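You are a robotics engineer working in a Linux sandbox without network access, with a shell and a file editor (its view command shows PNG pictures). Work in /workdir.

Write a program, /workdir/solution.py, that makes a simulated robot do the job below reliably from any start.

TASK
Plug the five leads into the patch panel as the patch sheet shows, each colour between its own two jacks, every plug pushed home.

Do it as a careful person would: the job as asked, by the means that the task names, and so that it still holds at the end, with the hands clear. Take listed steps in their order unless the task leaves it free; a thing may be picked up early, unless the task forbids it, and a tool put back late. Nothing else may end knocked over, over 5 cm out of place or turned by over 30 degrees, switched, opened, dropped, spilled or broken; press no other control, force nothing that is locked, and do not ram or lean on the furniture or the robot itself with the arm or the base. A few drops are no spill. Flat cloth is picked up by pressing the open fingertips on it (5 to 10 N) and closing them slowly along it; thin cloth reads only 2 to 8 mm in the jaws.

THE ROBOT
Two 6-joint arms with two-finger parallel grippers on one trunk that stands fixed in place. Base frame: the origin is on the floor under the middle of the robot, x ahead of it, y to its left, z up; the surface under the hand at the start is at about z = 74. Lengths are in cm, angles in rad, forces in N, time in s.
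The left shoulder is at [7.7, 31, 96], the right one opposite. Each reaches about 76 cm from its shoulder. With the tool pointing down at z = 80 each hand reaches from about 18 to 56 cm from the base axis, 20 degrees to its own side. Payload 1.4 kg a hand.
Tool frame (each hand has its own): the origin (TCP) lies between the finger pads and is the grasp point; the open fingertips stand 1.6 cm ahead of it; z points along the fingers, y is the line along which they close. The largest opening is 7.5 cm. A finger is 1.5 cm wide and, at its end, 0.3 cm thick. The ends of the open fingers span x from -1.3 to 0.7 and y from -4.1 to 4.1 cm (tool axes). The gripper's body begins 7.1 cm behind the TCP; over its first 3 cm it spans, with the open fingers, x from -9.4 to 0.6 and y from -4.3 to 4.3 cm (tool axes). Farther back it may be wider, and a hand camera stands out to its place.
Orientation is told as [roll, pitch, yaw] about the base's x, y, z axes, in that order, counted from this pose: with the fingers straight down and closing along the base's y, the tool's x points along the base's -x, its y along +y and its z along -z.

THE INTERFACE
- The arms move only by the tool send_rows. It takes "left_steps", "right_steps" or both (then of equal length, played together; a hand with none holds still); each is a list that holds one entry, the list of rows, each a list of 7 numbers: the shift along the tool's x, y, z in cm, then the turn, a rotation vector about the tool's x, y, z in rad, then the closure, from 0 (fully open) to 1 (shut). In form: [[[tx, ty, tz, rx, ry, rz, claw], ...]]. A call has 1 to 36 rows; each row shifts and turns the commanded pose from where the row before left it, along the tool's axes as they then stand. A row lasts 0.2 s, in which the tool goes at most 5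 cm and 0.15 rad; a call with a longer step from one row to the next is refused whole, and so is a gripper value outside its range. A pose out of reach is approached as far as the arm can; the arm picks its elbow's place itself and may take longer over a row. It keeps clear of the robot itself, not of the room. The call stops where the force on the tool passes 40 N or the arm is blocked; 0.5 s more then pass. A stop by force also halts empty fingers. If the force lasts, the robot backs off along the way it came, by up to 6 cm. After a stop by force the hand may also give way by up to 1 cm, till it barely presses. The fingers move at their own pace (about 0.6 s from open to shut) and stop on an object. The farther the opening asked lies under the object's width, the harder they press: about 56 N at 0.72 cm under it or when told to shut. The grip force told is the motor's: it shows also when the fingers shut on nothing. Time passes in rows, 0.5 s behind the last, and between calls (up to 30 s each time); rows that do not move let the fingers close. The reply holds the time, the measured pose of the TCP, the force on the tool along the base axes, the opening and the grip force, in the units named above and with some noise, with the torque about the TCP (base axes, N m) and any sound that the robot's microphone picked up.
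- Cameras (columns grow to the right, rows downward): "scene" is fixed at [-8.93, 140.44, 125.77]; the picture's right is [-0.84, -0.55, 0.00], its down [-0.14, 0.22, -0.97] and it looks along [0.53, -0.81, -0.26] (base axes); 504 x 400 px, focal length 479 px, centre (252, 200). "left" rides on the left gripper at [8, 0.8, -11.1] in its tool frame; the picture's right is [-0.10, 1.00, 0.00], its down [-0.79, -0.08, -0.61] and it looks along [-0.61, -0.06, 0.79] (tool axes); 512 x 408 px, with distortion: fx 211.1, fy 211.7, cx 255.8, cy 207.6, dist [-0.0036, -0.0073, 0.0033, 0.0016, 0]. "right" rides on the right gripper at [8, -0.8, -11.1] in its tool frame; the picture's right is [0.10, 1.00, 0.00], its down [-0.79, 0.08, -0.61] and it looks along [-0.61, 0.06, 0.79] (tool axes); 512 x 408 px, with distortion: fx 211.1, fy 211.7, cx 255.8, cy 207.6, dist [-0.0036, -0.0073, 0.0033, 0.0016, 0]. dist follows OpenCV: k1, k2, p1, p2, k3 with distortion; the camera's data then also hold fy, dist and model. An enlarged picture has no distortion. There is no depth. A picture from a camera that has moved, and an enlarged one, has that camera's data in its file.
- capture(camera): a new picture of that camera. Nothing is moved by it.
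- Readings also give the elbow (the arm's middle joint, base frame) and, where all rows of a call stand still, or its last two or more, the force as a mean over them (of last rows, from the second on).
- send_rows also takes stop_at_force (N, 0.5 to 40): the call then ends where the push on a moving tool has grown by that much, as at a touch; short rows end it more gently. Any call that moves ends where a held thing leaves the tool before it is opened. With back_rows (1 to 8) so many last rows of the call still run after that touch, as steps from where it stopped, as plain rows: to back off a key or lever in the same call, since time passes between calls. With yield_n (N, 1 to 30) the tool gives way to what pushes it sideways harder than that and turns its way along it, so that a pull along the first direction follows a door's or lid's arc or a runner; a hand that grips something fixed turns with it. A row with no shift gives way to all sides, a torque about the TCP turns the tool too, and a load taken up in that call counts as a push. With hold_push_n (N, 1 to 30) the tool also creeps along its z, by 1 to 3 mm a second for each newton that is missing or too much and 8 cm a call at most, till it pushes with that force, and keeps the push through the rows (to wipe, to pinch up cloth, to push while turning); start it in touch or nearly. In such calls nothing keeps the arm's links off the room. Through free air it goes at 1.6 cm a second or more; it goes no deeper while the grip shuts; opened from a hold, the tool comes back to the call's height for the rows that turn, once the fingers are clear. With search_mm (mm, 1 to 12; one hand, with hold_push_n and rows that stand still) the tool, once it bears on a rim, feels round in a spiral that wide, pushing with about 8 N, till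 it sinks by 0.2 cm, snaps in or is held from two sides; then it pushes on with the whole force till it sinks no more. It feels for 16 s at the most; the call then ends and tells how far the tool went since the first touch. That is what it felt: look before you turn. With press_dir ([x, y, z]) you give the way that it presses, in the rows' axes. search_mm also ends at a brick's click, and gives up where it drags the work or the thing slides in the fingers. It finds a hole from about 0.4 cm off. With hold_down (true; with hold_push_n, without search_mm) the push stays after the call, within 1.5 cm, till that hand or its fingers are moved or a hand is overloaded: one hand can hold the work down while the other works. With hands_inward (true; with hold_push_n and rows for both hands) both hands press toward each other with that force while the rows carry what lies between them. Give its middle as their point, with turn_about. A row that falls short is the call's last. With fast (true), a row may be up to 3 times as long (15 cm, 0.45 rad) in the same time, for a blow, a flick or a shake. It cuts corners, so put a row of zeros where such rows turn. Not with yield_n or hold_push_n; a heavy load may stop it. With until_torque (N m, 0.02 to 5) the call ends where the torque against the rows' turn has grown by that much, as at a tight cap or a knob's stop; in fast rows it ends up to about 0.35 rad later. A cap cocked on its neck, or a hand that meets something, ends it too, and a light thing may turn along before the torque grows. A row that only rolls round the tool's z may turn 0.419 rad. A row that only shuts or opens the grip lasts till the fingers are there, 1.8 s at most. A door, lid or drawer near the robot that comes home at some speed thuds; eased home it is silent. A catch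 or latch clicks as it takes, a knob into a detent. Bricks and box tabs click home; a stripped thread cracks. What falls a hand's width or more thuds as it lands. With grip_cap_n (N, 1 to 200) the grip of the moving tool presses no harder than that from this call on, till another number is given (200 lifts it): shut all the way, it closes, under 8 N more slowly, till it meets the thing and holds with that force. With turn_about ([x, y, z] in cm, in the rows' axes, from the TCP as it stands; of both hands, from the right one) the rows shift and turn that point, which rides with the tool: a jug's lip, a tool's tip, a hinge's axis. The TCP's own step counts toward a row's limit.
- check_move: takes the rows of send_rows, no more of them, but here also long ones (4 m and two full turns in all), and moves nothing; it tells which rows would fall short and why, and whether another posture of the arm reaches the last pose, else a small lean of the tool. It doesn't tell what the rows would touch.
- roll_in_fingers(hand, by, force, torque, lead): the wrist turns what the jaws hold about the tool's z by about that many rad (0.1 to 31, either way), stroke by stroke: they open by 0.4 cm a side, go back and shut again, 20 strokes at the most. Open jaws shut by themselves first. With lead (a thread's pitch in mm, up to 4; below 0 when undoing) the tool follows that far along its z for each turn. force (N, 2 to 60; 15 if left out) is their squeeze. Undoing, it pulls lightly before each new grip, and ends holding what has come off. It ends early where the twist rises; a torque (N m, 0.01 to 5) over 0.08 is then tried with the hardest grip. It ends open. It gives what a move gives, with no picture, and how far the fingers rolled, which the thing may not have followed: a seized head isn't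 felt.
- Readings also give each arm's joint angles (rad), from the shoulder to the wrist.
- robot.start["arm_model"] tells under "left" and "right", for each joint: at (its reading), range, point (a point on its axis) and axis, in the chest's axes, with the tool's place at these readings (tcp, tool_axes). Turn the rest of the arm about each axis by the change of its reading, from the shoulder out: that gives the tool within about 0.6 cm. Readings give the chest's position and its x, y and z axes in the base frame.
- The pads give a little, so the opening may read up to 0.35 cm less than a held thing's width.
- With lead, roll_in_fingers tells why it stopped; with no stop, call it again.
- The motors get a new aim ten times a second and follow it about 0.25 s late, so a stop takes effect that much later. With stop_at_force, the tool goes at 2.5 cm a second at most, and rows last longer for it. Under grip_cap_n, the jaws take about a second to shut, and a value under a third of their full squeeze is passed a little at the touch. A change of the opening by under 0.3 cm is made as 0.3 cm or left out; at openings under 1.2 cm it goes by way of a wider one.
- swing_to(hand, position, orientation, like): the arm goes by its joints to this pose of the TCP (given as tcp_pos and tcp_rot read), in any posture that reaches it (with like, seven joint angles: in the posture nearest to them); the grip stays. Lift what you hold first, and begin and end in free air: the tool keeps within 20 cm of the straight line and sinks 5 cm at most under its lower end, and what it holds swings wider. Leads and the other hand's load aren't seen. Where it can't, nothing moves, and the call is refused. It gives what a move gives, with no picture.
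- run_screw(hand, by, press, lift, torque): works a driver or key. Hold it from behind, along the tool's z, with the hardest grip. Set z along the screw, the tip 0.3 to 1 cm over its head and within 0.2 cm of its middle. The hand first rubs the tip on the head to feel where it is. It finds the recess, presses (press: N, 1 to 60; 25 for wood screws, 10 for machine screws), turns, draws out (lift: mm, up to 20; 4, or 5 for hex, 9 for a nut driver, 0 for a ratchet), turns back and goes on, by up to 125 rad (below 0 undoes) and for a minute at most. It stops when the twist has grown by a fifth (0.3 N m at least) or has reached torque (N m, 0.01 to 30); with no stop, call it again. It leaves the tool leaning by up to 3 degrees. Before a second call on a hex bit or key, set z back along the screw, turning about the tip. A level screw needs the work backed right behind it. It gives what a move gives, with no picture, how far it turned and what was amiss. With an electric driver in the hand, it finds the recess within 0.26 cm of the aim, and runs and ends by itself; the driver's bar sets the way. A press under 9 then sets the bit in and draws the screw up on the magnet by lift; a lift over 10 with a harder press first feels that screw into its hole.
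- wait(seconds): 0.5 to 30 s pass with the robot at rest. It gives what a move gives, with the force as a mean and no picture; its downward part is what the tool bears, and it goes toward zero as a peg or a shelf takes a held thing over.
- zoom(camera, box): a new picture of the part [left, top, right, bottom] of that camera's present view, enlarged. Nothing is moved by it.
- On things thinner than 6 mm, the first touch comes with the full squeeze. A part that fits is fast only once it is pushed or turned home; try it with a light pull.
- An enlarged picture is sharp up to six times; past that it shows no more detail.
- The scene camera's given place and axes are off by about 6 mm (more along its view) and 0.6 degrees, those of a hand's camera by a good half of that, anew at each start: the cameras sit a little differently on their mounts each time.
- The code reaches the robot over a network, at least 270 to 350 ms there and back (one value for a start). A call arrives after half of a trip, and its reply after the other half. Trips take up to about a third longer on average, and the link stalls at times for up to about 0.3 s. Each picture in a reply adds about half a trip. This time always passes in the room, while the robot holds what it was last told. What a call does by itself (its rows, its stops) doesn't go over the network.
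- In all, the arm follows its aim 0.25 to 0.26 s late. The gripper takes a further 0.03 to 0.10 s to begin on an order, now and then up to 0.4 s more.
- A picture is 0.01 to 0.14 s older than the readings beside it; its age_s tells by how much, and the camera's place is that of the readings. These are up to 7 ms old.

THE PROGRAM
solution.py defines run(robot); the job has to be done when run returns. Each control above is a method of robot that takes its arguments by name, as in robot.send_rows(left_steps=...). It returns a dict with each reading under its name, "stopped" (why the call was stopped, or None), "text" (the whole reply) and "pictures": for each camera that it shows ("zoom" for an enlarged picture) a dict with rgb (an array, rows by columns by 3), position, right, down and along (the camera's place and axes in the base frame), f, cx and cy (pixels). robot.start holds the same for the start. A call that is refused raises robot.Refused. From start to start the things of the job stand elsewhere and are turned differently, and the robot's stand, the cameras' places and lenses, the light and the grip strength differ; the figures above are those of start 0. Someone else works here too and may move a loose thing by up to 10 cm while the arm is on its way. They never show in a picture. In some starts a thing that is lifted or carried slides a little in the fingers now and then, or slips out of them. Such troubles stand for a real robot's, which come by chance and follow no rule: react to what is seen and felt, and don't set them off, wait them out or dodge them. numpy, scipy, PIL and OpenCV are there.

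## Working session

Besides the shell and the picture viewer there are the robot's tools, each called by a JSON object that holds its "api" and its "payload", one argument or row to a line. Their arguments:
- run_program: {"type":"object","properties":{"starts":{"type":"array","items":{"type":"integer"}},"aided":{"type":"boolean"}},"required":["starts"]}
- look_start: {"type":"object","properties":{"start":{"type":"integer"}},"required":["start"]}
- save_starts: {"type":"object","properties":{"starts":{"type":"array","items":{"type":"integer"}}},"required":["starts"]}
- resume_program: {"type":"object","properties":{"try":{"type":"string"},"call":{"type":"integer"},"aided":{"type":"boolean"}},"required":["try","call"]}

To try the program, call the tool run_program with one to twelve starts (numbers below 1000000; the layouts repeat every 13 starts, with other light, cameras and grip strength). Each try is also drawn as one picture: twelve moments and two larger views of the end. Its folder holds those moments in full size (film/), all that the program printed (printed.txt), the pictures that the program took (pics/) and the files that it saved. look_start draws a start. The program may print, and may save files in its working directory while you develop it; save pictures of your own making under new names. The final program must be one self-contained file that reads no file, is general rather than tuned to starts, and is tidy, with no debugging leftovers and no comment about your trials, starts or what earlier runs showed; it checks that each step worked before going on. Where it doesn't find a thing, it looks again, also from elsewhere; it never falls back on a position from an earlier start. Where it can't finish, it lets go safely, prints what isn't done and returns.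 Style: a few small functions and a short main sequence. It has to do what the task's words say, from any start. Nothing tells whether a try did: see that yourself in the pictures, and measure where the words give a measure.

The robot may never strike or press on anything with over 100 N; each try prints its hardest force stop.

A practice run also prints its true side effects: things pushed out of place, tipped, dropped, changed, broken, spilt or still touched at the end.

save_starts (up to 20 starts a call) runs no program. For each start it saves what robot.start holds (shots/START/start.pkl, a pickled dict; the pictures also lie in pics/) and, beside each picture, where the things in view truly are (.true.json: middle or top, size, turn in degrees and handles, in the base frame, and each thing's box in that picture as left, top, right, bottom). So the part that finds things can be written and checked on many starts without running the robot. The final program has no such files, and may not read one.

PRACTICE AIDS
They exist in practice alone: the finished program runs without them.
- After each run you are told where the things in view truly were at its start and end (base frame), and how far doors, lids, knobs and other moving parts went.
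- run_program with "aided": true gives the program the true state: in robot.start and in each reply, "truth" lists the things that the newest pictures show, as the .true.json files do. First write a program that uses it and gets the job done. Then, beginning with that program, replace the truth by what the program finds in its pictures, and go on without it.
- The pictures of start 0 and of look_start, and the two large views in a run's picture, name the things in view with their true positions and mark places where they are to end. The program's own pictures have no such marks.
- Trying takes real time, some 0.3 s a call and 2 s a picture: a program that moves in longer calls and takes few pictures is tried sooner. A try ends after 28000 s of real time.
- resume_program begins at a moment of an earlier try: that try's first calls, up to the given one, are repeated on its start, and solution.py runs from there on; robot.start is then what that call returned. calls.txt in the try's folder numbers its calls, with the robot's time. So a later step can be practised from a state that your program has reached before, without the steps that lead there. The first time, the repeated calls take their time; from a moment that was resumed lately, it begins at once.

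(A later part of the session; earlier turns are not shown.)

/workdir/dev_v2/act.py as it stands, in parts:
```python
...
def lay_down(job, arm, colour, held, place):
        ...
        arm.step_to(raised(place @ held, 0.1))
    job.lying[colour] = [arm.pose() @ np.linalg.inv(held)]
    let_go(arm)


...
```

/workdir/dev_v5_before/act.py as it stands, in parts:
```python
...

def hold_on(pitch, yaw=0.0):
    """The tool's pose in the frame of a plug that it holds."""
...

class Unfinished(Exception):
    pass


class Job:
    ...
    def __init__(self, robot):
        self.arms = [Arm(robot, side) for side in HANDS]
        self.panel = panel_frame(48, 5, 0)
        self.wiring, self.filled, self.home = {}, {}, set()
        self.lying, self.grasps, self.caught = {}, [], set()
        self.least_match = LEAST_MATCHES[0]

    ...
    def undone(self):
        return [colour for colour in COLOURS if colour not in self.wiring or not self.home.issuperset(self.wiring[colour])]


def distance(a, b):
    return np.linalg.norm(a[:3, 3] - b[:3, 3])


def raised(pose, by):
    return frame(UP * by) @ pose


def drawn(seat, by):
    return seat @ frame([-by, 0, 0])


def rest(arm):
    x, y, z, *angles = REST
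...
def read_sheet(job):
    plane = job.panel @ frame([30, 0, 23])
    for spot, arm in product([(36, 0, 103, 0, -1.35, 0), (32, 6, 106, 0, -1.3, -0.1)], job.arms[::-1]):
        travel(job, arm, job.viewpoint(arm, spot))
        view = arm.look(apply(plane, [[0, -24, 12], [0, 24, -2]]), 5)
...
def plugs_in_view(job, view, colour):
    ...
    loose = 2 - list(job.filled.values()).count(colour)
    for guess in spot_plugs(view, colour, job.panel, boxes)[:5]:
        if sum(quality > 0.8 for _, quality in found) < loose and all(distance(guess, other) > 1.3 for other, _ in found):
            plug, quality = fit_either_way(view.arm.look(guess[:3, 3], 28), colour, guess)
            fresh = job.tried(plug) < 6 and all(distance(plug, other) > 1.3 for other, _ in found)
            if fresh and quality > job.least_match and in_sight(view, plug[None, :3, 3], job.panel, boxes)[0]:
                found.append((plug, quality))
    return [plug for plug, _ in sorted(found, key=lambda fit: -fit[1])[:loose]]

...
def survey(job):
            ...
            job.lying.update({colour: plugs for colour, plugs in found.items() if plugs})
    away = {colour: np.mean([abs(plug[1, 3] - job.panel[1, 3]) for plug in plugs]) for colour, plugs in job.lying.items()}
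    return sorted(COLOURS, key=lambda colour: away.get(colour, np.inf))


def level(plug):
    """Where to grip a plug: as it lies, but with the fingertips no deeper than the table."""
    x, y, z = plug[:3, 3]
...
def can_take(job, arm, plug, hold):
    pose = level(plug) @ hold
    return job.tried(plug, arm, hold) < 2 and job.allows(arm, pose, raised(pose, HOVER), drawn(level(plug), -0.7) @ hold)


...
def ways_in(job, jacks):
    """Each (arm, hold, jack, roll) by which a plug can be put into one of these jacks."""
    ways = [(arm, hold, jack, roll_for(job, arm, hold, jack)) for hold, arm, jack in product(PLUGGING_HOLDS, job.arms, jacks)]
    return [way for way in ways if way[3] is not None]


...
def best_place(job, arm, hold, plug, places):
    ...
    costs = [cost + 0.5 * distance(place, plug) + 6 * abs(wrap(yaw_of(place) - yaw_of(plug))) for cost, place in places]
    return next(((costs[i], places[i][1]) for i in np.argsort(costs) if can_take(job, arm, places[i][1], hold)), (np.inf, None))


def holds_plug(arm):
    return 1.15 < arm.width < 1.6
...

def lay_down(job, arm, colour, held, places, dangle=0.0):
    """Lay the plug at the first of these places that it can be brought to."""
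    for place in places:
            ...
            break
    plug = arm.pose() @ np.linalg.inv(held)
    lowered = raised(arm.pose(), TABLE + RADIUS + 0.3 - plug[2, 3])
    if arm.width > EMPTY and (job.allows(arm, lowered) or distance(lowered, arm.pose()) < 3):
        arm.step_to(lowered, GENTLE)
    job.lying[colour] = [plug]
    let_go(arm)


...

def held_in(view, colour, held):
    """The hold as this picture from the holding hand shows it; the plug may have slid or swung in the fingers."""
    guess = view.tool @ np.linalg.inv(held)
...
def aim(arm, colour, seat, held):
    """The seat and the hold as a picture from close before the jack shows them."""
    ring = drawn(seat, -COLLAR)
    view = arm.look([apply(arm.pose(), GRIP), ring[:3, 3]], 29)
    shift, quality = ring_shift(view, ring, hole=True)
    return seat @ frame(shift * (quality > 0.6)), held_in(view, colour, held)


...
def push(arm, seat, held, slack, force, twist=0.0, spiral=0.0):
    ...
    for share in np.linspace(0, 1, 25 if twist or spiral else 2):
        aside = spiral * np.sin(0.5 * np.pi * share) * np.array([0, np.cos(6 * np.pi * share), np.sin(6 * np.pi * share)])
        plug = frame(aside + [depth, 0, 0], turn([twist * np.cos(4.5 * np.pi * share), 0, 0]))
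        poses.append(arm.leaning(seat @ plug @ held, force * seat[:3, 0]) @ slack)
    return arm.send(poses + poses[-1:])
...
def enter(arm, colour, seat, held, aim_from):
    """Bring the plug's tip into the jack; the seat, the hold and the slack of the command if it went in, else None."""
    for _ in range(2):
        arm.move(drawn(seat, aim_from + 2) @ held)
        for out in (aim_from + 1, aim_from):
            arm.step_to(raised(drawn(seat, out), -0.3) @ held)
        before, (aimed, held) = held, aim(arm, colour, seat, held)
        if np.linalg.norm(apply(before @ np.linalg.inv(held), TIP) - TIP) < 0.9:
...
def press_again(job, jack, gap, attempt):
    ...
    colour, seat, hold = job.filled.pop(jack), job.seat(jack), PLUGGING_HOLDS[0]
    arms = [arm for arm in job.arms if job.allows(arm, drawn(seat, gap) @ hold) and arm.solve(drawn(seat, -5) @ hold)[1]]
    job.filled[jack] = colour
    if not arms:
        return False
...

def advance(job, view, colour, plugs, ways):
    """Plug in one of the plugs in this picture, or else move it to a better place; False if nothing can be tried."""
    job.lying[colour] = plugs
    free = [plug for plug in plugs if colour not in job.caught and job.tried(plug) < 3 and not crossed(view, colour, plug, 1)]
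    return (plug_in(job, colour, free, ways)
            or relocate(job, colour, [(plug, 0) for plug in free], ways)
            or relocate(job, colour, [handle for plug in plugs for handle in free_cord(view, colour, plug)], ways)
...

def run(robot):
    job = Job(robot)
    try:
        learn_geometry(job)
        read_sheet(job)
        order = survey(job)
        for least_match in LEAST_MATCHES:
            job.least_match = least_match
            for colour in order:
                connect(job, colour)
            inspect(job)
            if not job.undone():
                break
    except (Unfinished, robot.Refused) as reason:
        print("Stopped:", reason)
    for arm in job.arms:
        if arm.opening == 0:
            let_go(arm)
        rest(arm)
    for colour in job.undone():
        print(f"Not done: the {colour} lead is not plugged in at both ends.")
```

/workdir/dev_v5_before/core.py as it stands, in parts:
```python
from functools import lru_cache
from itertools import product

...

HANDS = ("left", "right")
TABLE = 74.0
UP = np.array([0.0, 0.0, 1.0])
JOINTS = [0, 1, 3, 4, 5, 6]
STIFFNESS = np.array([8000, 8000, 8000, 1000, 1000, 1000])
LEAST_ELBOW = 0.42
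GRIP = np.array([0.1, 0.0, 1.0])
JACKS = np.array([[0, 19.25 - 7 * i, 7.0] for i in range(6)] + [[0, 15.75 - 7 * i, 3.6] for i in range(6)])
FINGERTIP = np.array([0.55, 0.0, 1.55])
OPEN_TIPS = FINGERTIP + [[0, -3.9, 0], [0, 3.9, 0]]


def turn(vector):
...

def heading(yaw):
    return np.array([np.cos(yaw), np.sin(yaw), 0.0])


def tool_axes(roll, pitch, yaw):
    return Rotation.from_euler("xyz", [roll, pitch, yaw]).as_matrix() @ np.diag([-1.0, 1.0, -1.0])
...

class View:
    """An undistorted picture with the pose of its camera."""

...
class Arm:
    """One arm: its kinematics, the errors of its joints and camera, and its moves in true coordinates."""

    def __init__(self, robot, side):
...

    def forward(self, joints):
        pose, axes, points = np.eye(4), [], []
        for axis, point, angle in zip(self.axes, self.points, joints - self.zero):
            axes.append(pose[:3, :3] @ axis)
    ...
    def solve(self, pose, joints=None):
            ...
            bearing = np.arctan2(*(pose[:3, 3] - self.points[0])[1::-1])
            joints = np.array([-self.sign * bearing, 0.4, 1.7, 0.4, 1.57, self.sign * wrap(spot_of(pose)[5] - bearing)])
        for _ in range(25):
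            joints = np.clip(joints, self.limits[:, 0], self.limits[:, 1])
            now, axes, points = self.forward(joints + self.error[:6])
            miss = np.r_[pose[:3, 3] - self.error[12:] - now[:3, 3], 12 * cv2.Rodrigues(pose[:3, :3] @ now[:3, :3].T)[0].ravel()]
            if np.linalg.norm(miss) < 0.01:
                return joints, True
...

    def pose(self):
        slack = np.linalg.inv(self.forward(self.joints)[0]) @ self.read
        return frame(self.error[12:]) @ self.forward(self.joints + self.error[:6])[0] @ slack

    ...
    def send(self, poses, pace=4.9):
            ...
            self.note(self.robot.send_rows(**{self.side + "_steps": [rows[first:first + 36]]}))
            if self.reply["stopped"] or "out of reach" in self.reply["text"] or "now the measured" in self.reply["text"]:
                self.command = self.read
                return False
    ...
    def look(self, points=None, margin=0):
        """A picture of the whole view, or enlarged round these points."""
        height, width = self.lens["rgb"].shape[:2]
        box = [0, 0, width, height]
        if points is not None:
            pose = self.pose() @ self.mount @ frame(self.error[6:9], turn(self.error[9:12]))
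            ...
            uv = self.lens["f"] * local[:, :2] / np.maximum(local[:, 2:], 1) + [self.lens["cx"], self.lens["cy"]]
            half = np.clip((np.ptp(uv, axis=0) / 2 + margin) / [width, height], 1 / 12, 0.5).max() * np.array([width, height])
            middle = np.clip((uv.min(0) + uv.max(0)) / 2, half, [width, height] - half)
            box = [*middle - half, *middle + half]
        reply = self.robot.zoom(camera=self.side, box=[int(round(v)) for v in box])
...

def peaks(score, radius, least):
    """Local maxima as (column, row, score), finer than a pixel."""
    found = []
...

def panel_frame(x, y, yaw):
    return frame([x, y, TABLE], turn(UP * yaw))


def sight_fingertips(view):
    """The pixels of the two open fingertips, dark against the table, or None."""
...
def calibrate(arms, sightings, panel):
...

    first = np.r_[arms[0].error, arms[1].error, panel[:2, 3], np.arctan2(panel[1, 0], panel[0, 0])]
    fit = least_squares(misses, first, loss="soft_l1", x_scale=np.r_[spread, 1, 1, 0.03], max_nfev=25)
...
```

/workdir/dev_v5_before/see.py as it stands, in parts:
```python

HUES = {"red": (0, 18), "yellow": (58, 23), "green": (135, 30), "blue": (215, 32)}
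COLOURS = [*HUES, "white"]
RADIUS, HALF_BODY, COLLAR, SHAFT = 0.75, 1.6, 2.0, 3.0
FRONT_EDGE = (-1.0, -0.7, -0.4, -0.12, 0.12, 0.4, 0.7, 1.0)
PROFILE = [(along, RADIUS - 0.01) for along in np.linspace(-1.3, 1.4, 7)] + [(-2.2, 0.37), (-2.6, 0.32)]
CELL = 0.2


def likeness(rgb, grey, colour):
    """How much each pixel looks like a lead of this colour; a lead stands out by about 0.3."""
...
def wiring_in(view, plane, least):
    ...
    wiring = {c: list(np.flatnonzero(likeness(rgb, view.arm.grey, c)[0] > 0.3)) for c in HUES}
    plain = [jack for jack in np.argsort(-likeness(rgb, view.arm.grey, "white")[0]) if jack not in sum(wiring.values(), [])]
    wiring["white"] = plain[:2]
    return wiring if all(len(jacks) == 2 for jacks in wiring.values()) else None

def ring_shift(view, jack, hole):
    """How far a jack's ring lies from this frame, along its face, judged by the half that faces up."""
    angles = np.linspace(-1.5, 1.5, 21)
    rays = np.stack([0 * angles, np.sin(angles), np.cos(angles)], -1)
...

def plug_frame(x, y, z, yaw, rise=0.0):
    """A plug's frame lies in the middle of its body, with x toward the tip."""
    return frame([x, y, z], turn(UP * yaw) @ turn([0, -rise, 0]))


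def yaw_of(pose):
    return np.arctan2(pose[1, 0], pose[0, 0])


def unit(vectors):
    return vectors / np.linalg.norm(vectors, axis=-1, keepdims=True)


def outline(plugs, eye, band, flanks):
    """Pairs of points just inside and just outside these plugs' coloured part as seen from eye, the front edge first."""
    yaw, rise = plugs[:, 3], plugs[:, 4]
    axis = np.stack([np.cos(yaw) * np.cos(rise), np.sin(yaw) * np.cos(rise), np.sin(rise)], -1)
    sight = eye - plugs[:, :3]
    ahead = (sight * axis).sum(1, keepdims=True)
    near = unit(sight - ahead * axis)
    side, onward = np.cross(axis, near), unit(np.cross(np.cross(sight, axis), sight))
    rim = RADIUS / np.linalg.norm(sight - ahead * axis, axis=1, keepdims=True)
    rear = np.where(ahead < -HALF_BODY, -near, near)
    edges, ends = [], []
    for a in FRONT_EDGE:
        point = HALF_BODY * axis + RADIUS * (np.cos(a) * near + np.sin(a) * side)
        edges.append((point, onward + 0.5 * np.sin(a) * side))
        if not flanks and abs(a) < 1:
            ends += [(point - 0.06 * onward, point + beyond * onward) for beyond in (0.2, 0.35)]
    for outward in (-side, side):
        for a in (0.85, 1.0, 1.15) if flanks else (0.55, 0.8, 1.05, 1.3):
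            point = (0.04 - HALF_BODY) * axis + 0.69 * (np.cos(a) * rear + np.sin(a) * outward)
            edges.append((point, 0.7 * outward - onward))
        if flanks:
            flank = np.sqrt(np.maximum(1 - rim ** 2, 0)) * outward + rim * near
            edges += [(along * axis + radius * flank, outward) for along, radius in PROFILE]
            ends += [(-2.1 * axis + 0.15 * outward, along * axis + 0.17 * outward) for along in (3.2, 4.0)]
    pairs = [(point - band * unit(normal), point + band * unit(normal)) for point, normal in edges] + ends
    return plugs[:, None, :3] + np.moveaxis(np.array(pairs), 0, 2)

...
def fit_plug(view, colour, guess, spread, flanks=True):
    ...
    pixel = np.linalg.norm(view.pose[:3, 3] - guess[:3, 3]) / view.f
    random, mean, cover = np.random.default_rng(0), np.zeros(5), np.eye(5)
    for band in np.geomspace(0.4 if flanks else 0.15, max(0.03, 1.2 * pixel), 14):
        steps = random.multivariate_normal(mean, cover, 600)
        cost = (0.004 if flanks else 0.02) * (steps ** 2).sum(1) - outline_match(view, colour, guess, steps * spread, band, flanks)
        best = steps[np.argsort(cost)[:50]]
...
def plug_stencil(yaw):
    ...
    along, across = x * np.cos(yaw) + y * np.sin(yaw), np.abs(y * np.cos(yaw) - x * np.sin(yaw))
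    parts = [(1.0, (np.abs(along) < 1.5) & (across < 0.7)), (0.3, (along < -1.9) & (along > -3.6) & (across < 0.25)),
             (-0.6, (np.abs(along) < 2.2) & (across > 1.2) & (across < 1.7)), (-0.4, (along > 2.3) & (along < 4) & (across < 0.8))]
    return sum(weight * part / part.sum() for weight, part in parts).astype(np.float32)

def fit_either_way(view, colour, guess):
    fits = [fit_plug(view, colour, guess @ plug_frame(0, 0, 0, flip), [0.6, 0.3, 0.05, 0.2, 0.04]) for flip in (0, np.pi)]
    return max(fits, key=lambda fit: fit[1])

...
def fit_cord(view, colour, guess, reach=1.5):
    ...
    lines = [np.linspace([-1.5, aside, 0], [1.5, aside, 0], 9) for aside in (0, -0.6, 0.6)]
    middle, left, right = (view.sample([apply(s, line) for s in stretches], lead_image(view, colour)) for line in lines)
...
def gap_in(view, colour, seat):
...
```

```bash
cd /workdir && python3 - <<'EOF'
import re
def sub(path, pairs):
    s=open(path).read()
    for a,b in pairs:
        assert s.count(a)==1,(path,a,s.count(a))
        s=s.replace(a,b)
    open(path,'w').write(s)

sub('dev/core.py',[
('from functools import lru_cache\n','''"""Plug the five leads into the patch panel as the patch sheet shows.

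The arms are first calibrated on the panel's jacks, and the sheet's diagram is read. Each plug is then found on the
table, gripped, lined up with its jack by the hand's camera, pushed till it snaps, and looked at to see that it is home.
Lengths are in cm, angles in rad, forces in N; poses are 4 x 4 matrices in the base frame.
"""
from functools import lru_cache
'''),
('''HANDS = ("left", "right")
TABLE = 74.0
UP = np.array([0.0, 0.0, 1.0])
JOINTS = [0, 1, 3, 4, 5, 6]
STIFFNESS = np.array([8000, 8000, 8000, 1000, 1000, 1000])
LEAST_ELBOW = 0.42
GRIP = np.array([0.1, 0.0, 1.0])
JACKS = np.array([[0, 19.25 - 7 * i, 7.0] for i in range(6)] + [[0, 15.75 - 7 * i, 3.6] for i in range(6)])
FINGERTIP = np.array([0.55, 0.0, 1.55])
OPEN_TIPS = FINGERTIP + [[0, -3.9, 0], [0, 3.9, 0]]

''','''# The robot; points are in the tool's frame.
HANDS = ("left", "right")
JOINTS = [0, 1, 3, 4, 5, 6]  # the six of the seven readings that move
STIFFNESS = np.array([8000, 8000, 8000, 1000, 1000, 1000])  # N cm / rad
LEAST_ELBOW = 0.42
GRIP = np.array([0.1, 0.0, 1.0])
OPEN_TIPS = np.array([[0.55, -3.9, 1.55], [0.55, 3.9, 1.55]])

# The panel's frame lies on the table under the middle of its face, with x pointing into it.
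TABLE = 74.0
UP = np.array([0.0, 0.0, 1.0])
JACKS = np.array([[0, 19.25 - 7 * i, 7.0] for i in range(6)] + [[0, 15.75 - 7 * i, 3.6] for i in range(6)])
PANEL_BOX = np.array([[-0.7, -24.9, -1], [10.7, 24.9, 11.5]])
SHEET_BOX = np.array([[16.0, -23.0, -1], [40.0, 23.0, 38.0]])
PLUG_BOX = np.array([[-4.0, -0.65, -0.65], [0.0, 0.65, 0.65]])

# A plug's frame lies in the middle of its coloured body, with x toward the tip.
RADIUS, HALF_BODY, COLLAR = 0.75, 1.6, 2.0
TIP = np.array([5.0, 0.0, 0.0])
FRONT_EDGE = (-1.0, -0.7, -0.4, -0.12, 0.12, 0.4, 0.7, 1.0)  # angles round the body
PROFILE = [(along, RADIUS - 0.01) for along in np.linspace(-1.3, 1.4, 7)] + [(-2.2, 0.37), (-2.6, 0.32)]
HUES = {"red": (0, 18), "yellow": (58, 23), "green": (135, 30), "blue": (215, 32)}  # middle and width in degrees
COLOURS = [*HUES, "white"]

# Spots to look from: y counts from the panel's middle toward the arm's own side.
JACK_VIEWS = [(34, 2, 94, 0, -0.6, 0), (38, 0, 86, 0, -0.75, 0), (38, 14, 88, -0.2, -0.7, -0.5),
              (36, -2, 88, 0.2, -0.7, 0.35), (38, 8, 97, 0.3, -0.4, 0), (36, 2, 97, -0.3, -0.4, 0),
              (33, 20, 96, 0, -0.5, -0.6), (41, 10, 83, 0, -0.7, 0)]
FINGER_VIEWS = [(30, 12, 86, 0, 0, 0), (31, 20, 88, 0, 0, 0), (30, 4, 87, 0, 0, 0.3)]
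SHEET_VIEWS = [(36, 0, 103, 0, -1.35, 0), (32, 6, 106, 0, -1.3, -0.1)]
TABLE_VIEWS = [(35, 6, 94, 0, 0, 0), (38, 32, 94, 0, 0, 0), (46, 38, 92, 0, -0.25, 0),
               (28, 32, 90, 0, 0.15, 0), (29, 6, 90, 0, 0.15, 0), (40, 14, 90, 0, 0, -0.5)]

REST = (26, 46, 100, 0, -0.3, 0)
HOVER, STANDOFF = 8.0, 9.0  # above a plug, before a jack
CARRY, CRUISE = 84.5, 92.0  # heights of the hand with and without a lead
EMPTY = 0.06  # opening of jaws that are shut on nothing
GENTLE = 0.3  # length of a row near the table
CELL = 0.2  # grid of the table's map
OPENINGS = [2.5, 3.2, 2.0]  # for one attempt at a grasp after another
LEAST_MATCHES = [0.75, 0.68, 0.6, 0.55]  # for what counts as a plug, in one round of work after another


# ---- Geometry ----
'''),
('''def tool_axes(roll, pitch, yaw):''','''def unit(vectors):
    return vectors / np.linalg.norm(vectors, axis=-1, keepdims=True)


def distance(a, b):
    return np.linalg.norm(a[:3, 3] - b[:3, 3])


def yaw_of(pose):
    return np.arctan2(pose[1, 0], pose[0, 0])


def raised(pose, by):
    return frame(UP * by) @ pose


def drawn(pose, by):
    """The pose drawn back along its own x."""
    return pose @ frame([-by, 0, 0])


def panel_frame(x, y, yaw):
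    return frame([x, y, TABLE], turn(UP * yaw))


def plug_frame(x, y, z, yaw, rise=0.0):
    return frame([x, y, z], turn(UP * yaw) @ turn([0, -rise, 0]))


def tool_axes(roll, pitch, yaw):'''),
('''def heading(yaw):
    return np.array([np.cos(yaw), np.sin(yaw), 0.0])


''',''),
('''class View:
''','''# ---- Arms and cameras ----

class View:
'''),
('''    """One arm: its kinematics, the errors of its joints and camera, and its moves in true coordinates."""
''','''    """One arm: its kinematics and its moves in true coordinates.

    error holds what calibration finds: six joint offsets, the camera's shift and turn, and the shoulder's shift.
    """
'''),
('''    def forward(self, joints):
''','''    def forward(self, joints):
        """The tool's pose at these joint angles, with the joints' axes and a point on each."""
'''),
('''            joints = np.array([-self.sign * bearing, 0.4, 1.7, 0.4, 1.57, self.sign * wrap(spot_of(pose)[5] - bearing)])
''','''            wrist = wrap(spot_of(pose)[5] - bearing)
            joints = np.array([-self.sign * bearing, 0.4, 1.7, 0.4, 1.57, self.sign * wrist])
'''),
('''            miss = np.r_[pose[:3, 3] - self.error[12:] - now[:3, 3], 12 * cv2.Rodrigues(pose[:3, :3] @ now[:3, :3].T)[0].ravel()]
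''','''            spin = cv2.Rodrigues(pose[:3, :3] @ now[:3, :3].T)[0].ravel()
            miss = np.r_[pose[:3, 3] - self.error[12:] - now[:3, 3], 12 * spin]
'''),
('''    def pose(self):
''','''    def pose(self):
        """Where the tool truly is."""
'''),
('''            if self.reply["stopped"] or "out of reach" in self.reply["text"] or "now the measured" in self.reply["text"]:
''','''            text = self.reply["text"]
            if self.reply["stopped"] or "out of reach" in text or "now the measured" in text:
'''),
('''        height, width = self.lens["rgb"].shape[:2]
        box = [0, 0, width, height]
''','''        size = np.array(self.lens["rgb"].shape[1::-1])
        box = [0, 0, *size]
'''),
('''            half = np.clip((np.ptp(uv, axis=0) / 2 + margin) / [width, height], 1 / 12, 0.5).max() * np.array([width, height])
            middle = np.clip((uv.min(0) + uv.max(0)) / 2, half, [width, height] - half)
''','''            half = np.clip((np.ptp(uv, axis=0) / 2 + margin) / size, 1 / 12, 0.5).max() * size
            middle = np.clip((uv.min(0) + uv.max(0)) / 2, half, size - half)
'''),
('''def peaks(score, radius, least):
''','''# ---- Seeing the panel and the sheet ----

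def peaks(score, radius, least):
'''),
('''def panel_frame(x, y, yaw):
    return frame([x, y, TABLE], turn(UP * yaw))


def sight_fingertips''','''def sight_fingertips'''),
('''panel[:2, 3], np.arctan2(panel[1, 0], panel[0, 0])]''','''panel[:2, 3], yaw_of(panel)]'''),
])

sub('dev/see.py',[
('''HUES = {"red": (0, 18), "yellow": (58, 23), "green": (135, 30), "blue": (215, 32)}
COLOURS = [*HUES, "white"]
RADIUS, HALF_BODY, COLLAR, SHAFT = 0.75, 1.6, 2.0, 3.0
FRONT_EDGE = (-1.0, -0.7, -0.4, -0.12, 0.12, 0.4, 0.7, 1.0)
PROFILE = [(along, RADIUS - 0.01) for along in np.linspace(-1.3, 1.4, 7)] + [(-2.2, 0.37), (-2.6, 0.32)]
CELL = 0.2


''',''),
('''    plain = [jack for jack in np.argsort(-likeness(rgb, view.arm.grey, "white")[0]) if jack not in sum(wiring.values(), [])]
    wiring["white"] = plain[:2]
''','''    lightest = np.argsort(-likeness(rgb, view.arm.grey, "white")[0])
    wiring["white"] = [jack for jack in lightest if jack not in sum(wiring.values(), [])][:2]
'''),
('''    """How far a jack's ring lies from this frame, along its face, judged by the half that faces up."""
''','''    """How far a jack's ring lies from this frame along its face, judged by its upper half, and how clearly."""
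'''),
('''def plug_frame(x, y, z, yaw, rise=0.0):
    """A plug's frame lies in the middle of its body, with x toward the tip."""
    return frame([x, y, z], turn(UP * yaw) @ turn([0, -rise, 0]))


def yaw_of(pose):
    return np.arctan2(pose[1, 0], pose[0, 0])


def unit(vectors):
    return vectors / np.linalg.norm(vectors, axis=-1, keepdims=True)


def outline(plugs, eye, band, flanks):
    """Pairs of points just inside and just outside these plugs' coloured part as seen from eye, the front edge first."""
''','''# ---- Seeing plugs and cords ----

def outline(plugs, eye, band, flanks):
    """Pairs of points just inside and just outside these plugs' coloured part as seen from eye, front edge first.

    Each plug is a row (x, y, z, yaw, rise). The flanks are left out where the fingers hide them.
    """
'''),
('''    random, mean, cover = np.random.default_rng(0), np.zeros(5), np.eye(5)
''','''    random, mean, cover = np.random.default_rng(0), np.zeros(5), np.eye(5)
    caution = 0.004 if flanks else 0.02
'''),
('''        cost = (0.004 if flanks else 0.02) * (steps ** 2).sum(1) - outline_match(''','''        cost = caution * (steps ** 2).sum(1) - outline_match('''),
('''    parts = [(1.0, (np.abs(along) < 1.5) & (across < 0.7)), (0.3, (along < -1.9) & (along > -3.6) & (across < 0.25)),
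             (-0.6, (np.abs(along) < 2.2) & (across > 1.2) & (across < 1.7)), (-0.4, (along > 2.3) & (along < 4) & (across < 0.8))]
''','''    body = (np.abs(along) < 1.5) & (across < 0.7)
    cord = (along < -1.9) & (along > -3.6) & (across < 0.25)
    beside = (np.abs(along) < 2.2) & (across > 1.2) & (across < 1.7)
    shaft = (along > 2.3) & (along < 4) & (across < 0.8)
    parts = [(1.0, body), (0.3, cord), (-0.6, beside), (-0.4, shaft)]
'''),
('''    fits = [fit_plug(view, colour, guess @ plug_frame(0, 0, 0, flip), [0.6, 0.3, 0.05, 0.2, 0.04]) for flip in (0, np.pi)]
''','''    """Fit a plug that may point as guess does or the other way."""
    fits = [fit_plug(view, colour, way, [0.6, 0.3, 0.05, 0.2, 0.04])
            for way in (guess, guess @ plug_frame(0, 0, 0, np.pi))]
'''),
('''    middle, left, right = (view.sample([apply(s, line) for s in stretches], lead_image(view, colour)) for line in lines)
''','''    image = lead_image(view, colour)
    middle, left, right = (view.sample([apply(stretch, line) for stretch in stretches], image) for line in lines)
'''),
('''    steps = np.array([[-gap, y, 0, 0, 0] for gap in np.arange(-0.25, 2.7, 0.05) for y in np.arange(-0.2, 0.21, 0.05)])
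    match = outline_match(view, colour, seat @ frame(ring_shift(view, ring, hole=False)[0]), steps, 0.1, front=0.4)
''','''    steps = np.array([[-gap, y, 0, 0, 0] for gap in np.arange(-0.25, 2.7, 0.05) for y in np.arange(-0.2, 0.21, 0.05)])
    shift, _ = ring_shift(view, ring, hole=False)
    match = outline_match(view, colour, seat @ frame(shift), steps, 0.1, front=0.4)
'''),
('''    ring = seat @ frame([COLLAR, 0, 0])
''','''    ring = drawn(seat, -COLLAR)
'''),
('''    fits = [fit_either_way(view, colour, plug_frame(*grid[cell], yaws[scores[(..., *cell)].argmax()])) for cell in cells]
''','''    guesses = [plug_frame(*grid[cell], yaws[scores[(..., *cell)].argmax()]) for cell in cells]
    fits = [fit_either_way(view, colour, guess) for guess in guesses]
'''),
('''    stretch, found = plug_frame(*plug[:2, 3], TABLE + RADIUS, yaw_of(plug)) @ frame([-3.5, 0, 0]), []
''','''    stretch, found = drawn(plug_frame(*plug[:2, 3], TABLE + RADIUS, yaw_of(plug)), 3.5), []
'''),
('''stretch @ frame([-1.5, 0, 0]), 0.5)''','''drawn(stretch, 1.5), 0.5)'''),
])

s=open('dev/act.py').read()
i=s.index('def hold_on(')
open('dev/act.py','w').write('\n\n# ---- What is known, and getting to know it ----\n\n'+s[i:])
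sub('dev/act.py',[
('''def distance(a, b):
    return np.linalg.norm(a[:3, 3] - b[:3, 3])


def raised(pose, by):
    return frame(UP * by) @ pose


def drawn(seat, by):
    return seat @ frame([-by, 0, 0])


''',''),
('''class Unfinished(Exception):
    pass
''','''class Unfinished(Exception):
    """The job cannot go on."""
'''),
('''        self.panel = panel_frame(48, 5, 0)
        self.wiring, self.filled, self.home = {}, {}, set()
        self.lying, self.grasps, self.caught = {}, [], set()
''','''        self.panel = panel_frame(48, 5, 0)  # only where to look first
        self.wiring = {}  # colour: its two jacks
        self.filled = {}  # jack: the colour of the plug in it
        self.home = set()  # jacks whose plug is known to be home
        self.lying = {}  # colour: where its loose plugs were last seen
        self.grasps = []  # (place, arm, hold) of each attempt
        self.caught = set()  # colours whose cord has held the hand back
'''),
('''        return [colour for colour in COLOURS if colour not in self.wiring or not self.home.issuperset(self.wiring[colour])]
''','''        done = [colour for colour, jacks in self.wiring.items() if self.home.issuperset(jacks)]
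        return [colour for colour in COLOURS if colour not in done]
'''),
('''    plane = job.panel @ frame([30, 0, 23])
    for spot, arm in product([(36, 0, 103, 0, -1.35, 0), (32, 6, 106, 0, -1.3, -0.1)], job.arms[::-1]):
''','''    """Read the wiring off the diagram on the sheet behind the panel."""
    plane = job.panel @ frame([30, 0, 23])
    for spot, arm in product(SHEET_VIEWS, job.arms[::-1]):
'''),
('''    for guess in spot_plugs(view, colour, job.panel, boxes)[:5]:
        if sum(quality > 0.8 for _, quality in found) < loose and all(distance(guess, other) > 1.3 for other, _ in found):
            plug, quality = fit_either_way(view.arm.look(guess[:3, 3], 28), colour, guess)
            fresh = job.tried(plug) < 6 and all(distance(plug, other) > 1.3 for other, _ in found)
            if fresh and quality > job.least_match and in_sight(view, plug[None, :3, 3], job.panel, boxes)[0]:
                found.append((plug, quality))
''','''
    def new(plug):
        return all(distance(plug, other) > 1.3 for other, _ in found)

    for guess in spot_plugs(view, colour, job.panel, boxes)[:5]:
        if new(guess) and sum(quality > 0.8 for _, quality in found) < loose:
            plug, quality = fit_either_way(view.arm.look(guess[:3, 3], 28), colour, guess)
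            clear = quality > job.least_match and in_sight(view, plug[None, :3, 3], job.panel, boxes)[0]
            if clear and new(plug) and job.tried(plug) < 6:
                found.append((plug, quality))
'''),
('''    away = {colour: np.mean([abs(plug[1, 3] - job.panel[1, 3]) for plug in plugs]) for colour, plugs in job.lying.items()}
''','''    middle = job.panel[1, 3]
    away = {colour: np.mean([abs(plug[1, 3] - middle) for plug in plugs]) for colour, plugs in job.lying.items()}
'''),
('''def level(plug):
''','''# ---- Choosing a grasp ----

def level(plug):
'''),
('''    pose = level(plug) @ hold
    return job.tried(plug, arm, hold) < 2 and job.allows(arm, pose, raised(pose, HOVER), drawn(level(plug), -0.7) @ hold)
''','''    places = level(plug), raised(level(plug), HOVER), drawn(level(plug), -0.7)
    return job.tried(plug, arm, hold) < 2 and job.allows(arm, *[place @ hold for place in places])
'''),
('''    ways = [(arm, hold, jack, roll_for(job, arm, hold, jack)) for hold, arm, jack in product(PLUGGING_HOLDS, job.arms, jacks)]
''','''    ways = [(arm, hold, jack, roll_for(job, arm, hold, jack))
            for hold, arm, jack in product(PLUGGING_HOLDS, job.arms, jacks)]
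'''),
('''    return next(((costs[i], places[i][1]) for i in np.argsort(costs) if can_take(job, arm, places[i][1], hold)), (np.inf, None))


def holds_plug''','''    for i in np.argsort(costs):
        if can_take(job, arm, places[i][1], hold):
            return costs[i], places[i][1]
    return np.inf, None


# ---- Taking, carrying and laying down ----

def holds_plug'''),
('''def lay_down(job, arm, colour, held, places, dangle=0.0):
''','''def set_down(job, arm, held):
    """Lower the held plug to the table, if there is room under it, and let go."""
    plug = arm.pose() @ np.linalg.inv(held)
    lowered = raised(arm.pose(), TABLE + RADIUS + 0.3 - plug[2, 3])
    in_jack = any(distance(plug, job.seat(jack)) < 3 for jack in range(len(JACKS)))
    if arm.width > EMPTY and not in_jack and (job.allows(arm, lowered) or distance(lowered, arm.pose()) < 3):
        arm.step_to(lowered, GENTLE)
    let_go(arm)


def lay_down(job, arm, colour, held, places, dangle=0.0):
'''),
('''    plug = arm.pose() @ np.linalg.inv(held)
    lowered = raised(arm.pose(), TABLE + RADIUS + 0.3 - plug[2, 3])
    if arm.width > EMPTY and (job.allows(arm, lowered) or distance(lowered, arm.pose()) < 3):
        arm.step_to(lowered, GENTLE)
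    job.lying[colour] = [plug]
    let_go(arm)
''','''    job.lying[colour] = [arm.pose() @ np.linalg.inv(held)]
    set_down(job, arm, held)
'''),
('''def held_in(view, colour, held):
''','''# ---- Plugging in ----

def held_in(view, colour, held):
'''),
('''    return seat @ frame(shift * (quality > 0.6)), held_in(view, colour, held)
''','''    trusted = quality > 0.6 or np.linalg.norm(shift) < 0.45
    return seat @ frame(shift * trusted), held_in(view, colour, held)
'''),
('''        aside = spiral * np.sin(0.5 * np.pi * share) * np.array([0, np.cos(6 * np.pi * share), np.sin(6 * np.pi * share)])
        plug = frame(aside + [depth, 0, 0], turn([twist * np.cos(4.5 * np.pi * share), 0, 0]))
''','''        radius, angle = spiral * np.sin(0.5 * np.pi * share), 6 * np.pi * share
        roll = twist * np.cos(4.5 * np.pi * share)
        plug = frame([depth, radius * np.cos(angle), radius * np.sin(angle)], turn([roll, 0, 0]))
'''),
('''    for _ in range(2):
        arm.move(drawn(seat, aim_from + 2) @ held)
        for out in (aim_from + 1, aim_from):
            arm.step_to(raised(drawn(seat, out), -0.3) @ held)
''','''    height = 0.2 if colour == "yellow" else -0.3  # a yellow plug must not be seen against the yellow labels
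    for _ in range(2):
        arm.move(drawn(seat, aim_from + 2) @ held)
        for out in (aim_from + 1, aim_from):
            arm.step_to(raised(drawn(seat, out), height) @ held)
'''),
('''    arms = [arm for arm in job.arms if job.allows(arm, drawn(seat, gap) @ hold) and arm.solve(drawn(seat, -5) @ hold)[1]]
''','''    arms = [arm for arm in job.arms
            if job.allows(arm, drawn(seat, gap) @ hold) and arm.solve(drawn(seat, -5) @ hold)[1]]
'''),
('''def advance(job, view, colour, plugs, ways):
''','''# ---- The job ----

def advance(job, view, colour, plugs, ways):
'''),
('''    free = [plug for plug in plugs if colour not in job.caught and job.tried(plug) < 3 and not crossed(view, colour, plug, 1)]
''','''    free = [plug for plug in plugs
            if colour not in job.caught and job.tried(plug) < 3 and not crossed(view, colour, plug, 1)]
'''),
('''def run(robot):
    job = Job(robot)
    try:
        learn_geometry(job)
        read_sheet(job)
        order = survey(job)
        for least_match in LEAST_MATCHES:
            job.least_match = least_match
            for colour in order:
                connect(job, colour)
            inspect(job)
            if not job.undone():
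                break
    except (Unfinished, robot.Refused) as reason:
        print("Stopped:", reason)
    for arm in job.arms:
        if arm.opening == 0:
            let_go(arm)
        rest(arm)
    for colour in job.undone():
''','''def patch(job, order):
    """Connect the leads in this order and inspect them, in further rounds while anything is left."""
    for least_match in LEAST_MATCHES:
        job.least_match = least_match
        for colour in order:
            connect(job, colour)
        inspect(job)
        if not job.undone():
            return


def clear_hands(job):
    for arm in job.arms:
        if arm.opening == 0:
            set_down(job, arm, PLUGGING_HOLDS[0])
        rest(arm)


def run(robot):
    job = Job(robot)
    try:
        learn_geometry(job)
        read_sheet(job)
        patch(job, survey(job))
    except (Unfinished, robot.Refused) as reason:
        print("Stopped:", reason)
    clear_hands(job)
    for colour in job.undone():
'''),
])
EOF
cat dev/core.py dev/see.py dev/act.py > tmp/final.py && awk 'length>120{print FNR": "$0}' tmp/final.py; wc -l tmp/final.py
cat > tmp/lint.py <<'EOF'
import ast,builtins,sys,re
src=open(sys.argv[1]).read();t=ast.parse(src)
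top=set()
for n in t.body:
    if isinstance(n,(ast.FunctionDef,ast.ClassDef)): assert n.name not in top,n.name;top.add(n.name)
    elif isinstance(n,ast.Assign):
        for x in ast.walk(n.targets[0]):
            if isinstance(x,ast.Name): top.add(x.id)
    elif isinstance(n,(ast.Import,ast.ImportFrom)):
        for a in n.names: top.add(a.asname or a.name)
used={n.id for n in ast.walk(t) if isinstance(n,ast.Name) and isinstance(n.ctx,ast.Load)}
print('unused',sorted(top-used-{'run'}))
for f in ast.walk(t):
    if isinstance(f,ast.FunctionDef) and (f in t.body or any(f in c.body for c in t.body if isinstance(c,ast.ClassDef))):
        loc={a.arg for g in ast.walk(f) if isinstance(g,ast.arguments) for a in g.args+[x for x in(g.vararg,g.kwarg) if x]+g.kwonlyargs}
        st={n.id for n in ast.walk(f) if isinstance(n,ast.Name) and isinstance(n.ctx,ast.Store)}|{g.name for g in ast.walk(f) if isinstance(g,(ast.FunctionDef,ast.ExceptHandler)) and g is not f and g.name}
        ld={n.id for n in ast.walk(f) if isinstance(n,ast.Name) and isinstance(n.ctx,ast.Load)}
        bad=ld-loc-st-top-set(dir(builtins))
        if bad: print('undefined',f.name,bad)
        if (loc|st)-ld-{'_','self'}: print('unused local',f.name,(loc|st)-ld-{'_','self'})
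        if (loc|st)&top: print('shadows',f.name,(loc|st)&top)
        if f.end_lineno-f.lineno>24: print('long',f.name,f.end_lineno-f.lineno+1)
EOF
python3 tmp/lint.py tmp/final.py; python3 -c "exec(open('tmp/final.py').read())"
```

```text
1167 tmp/final.py
unused []
shadows sight_fingertips {'patch'}
long outline 29
```

```bash
cd /workdir && sed -i 's/^def patch(job, order):/def connect_all(job, order):/; s/        patch(job, survey(job))/        connect_all(job, survey(job))/' dev/act.py && cat dev/core.py dev/see.py dev/act.py > tmp/final.py && python3 tmp/lint.py tmp/final.py && sh build.sh && python3 -c "exec(open('solution.py').read())" && rm -rf dev_v5 && cp -r dev dev_v5; df -h /workdir | tail -1; du -sh runs
```

```text
unused []
long outline 29
/dev/vda        252G  6.1G   76G   8% /
4.5G	runs
```

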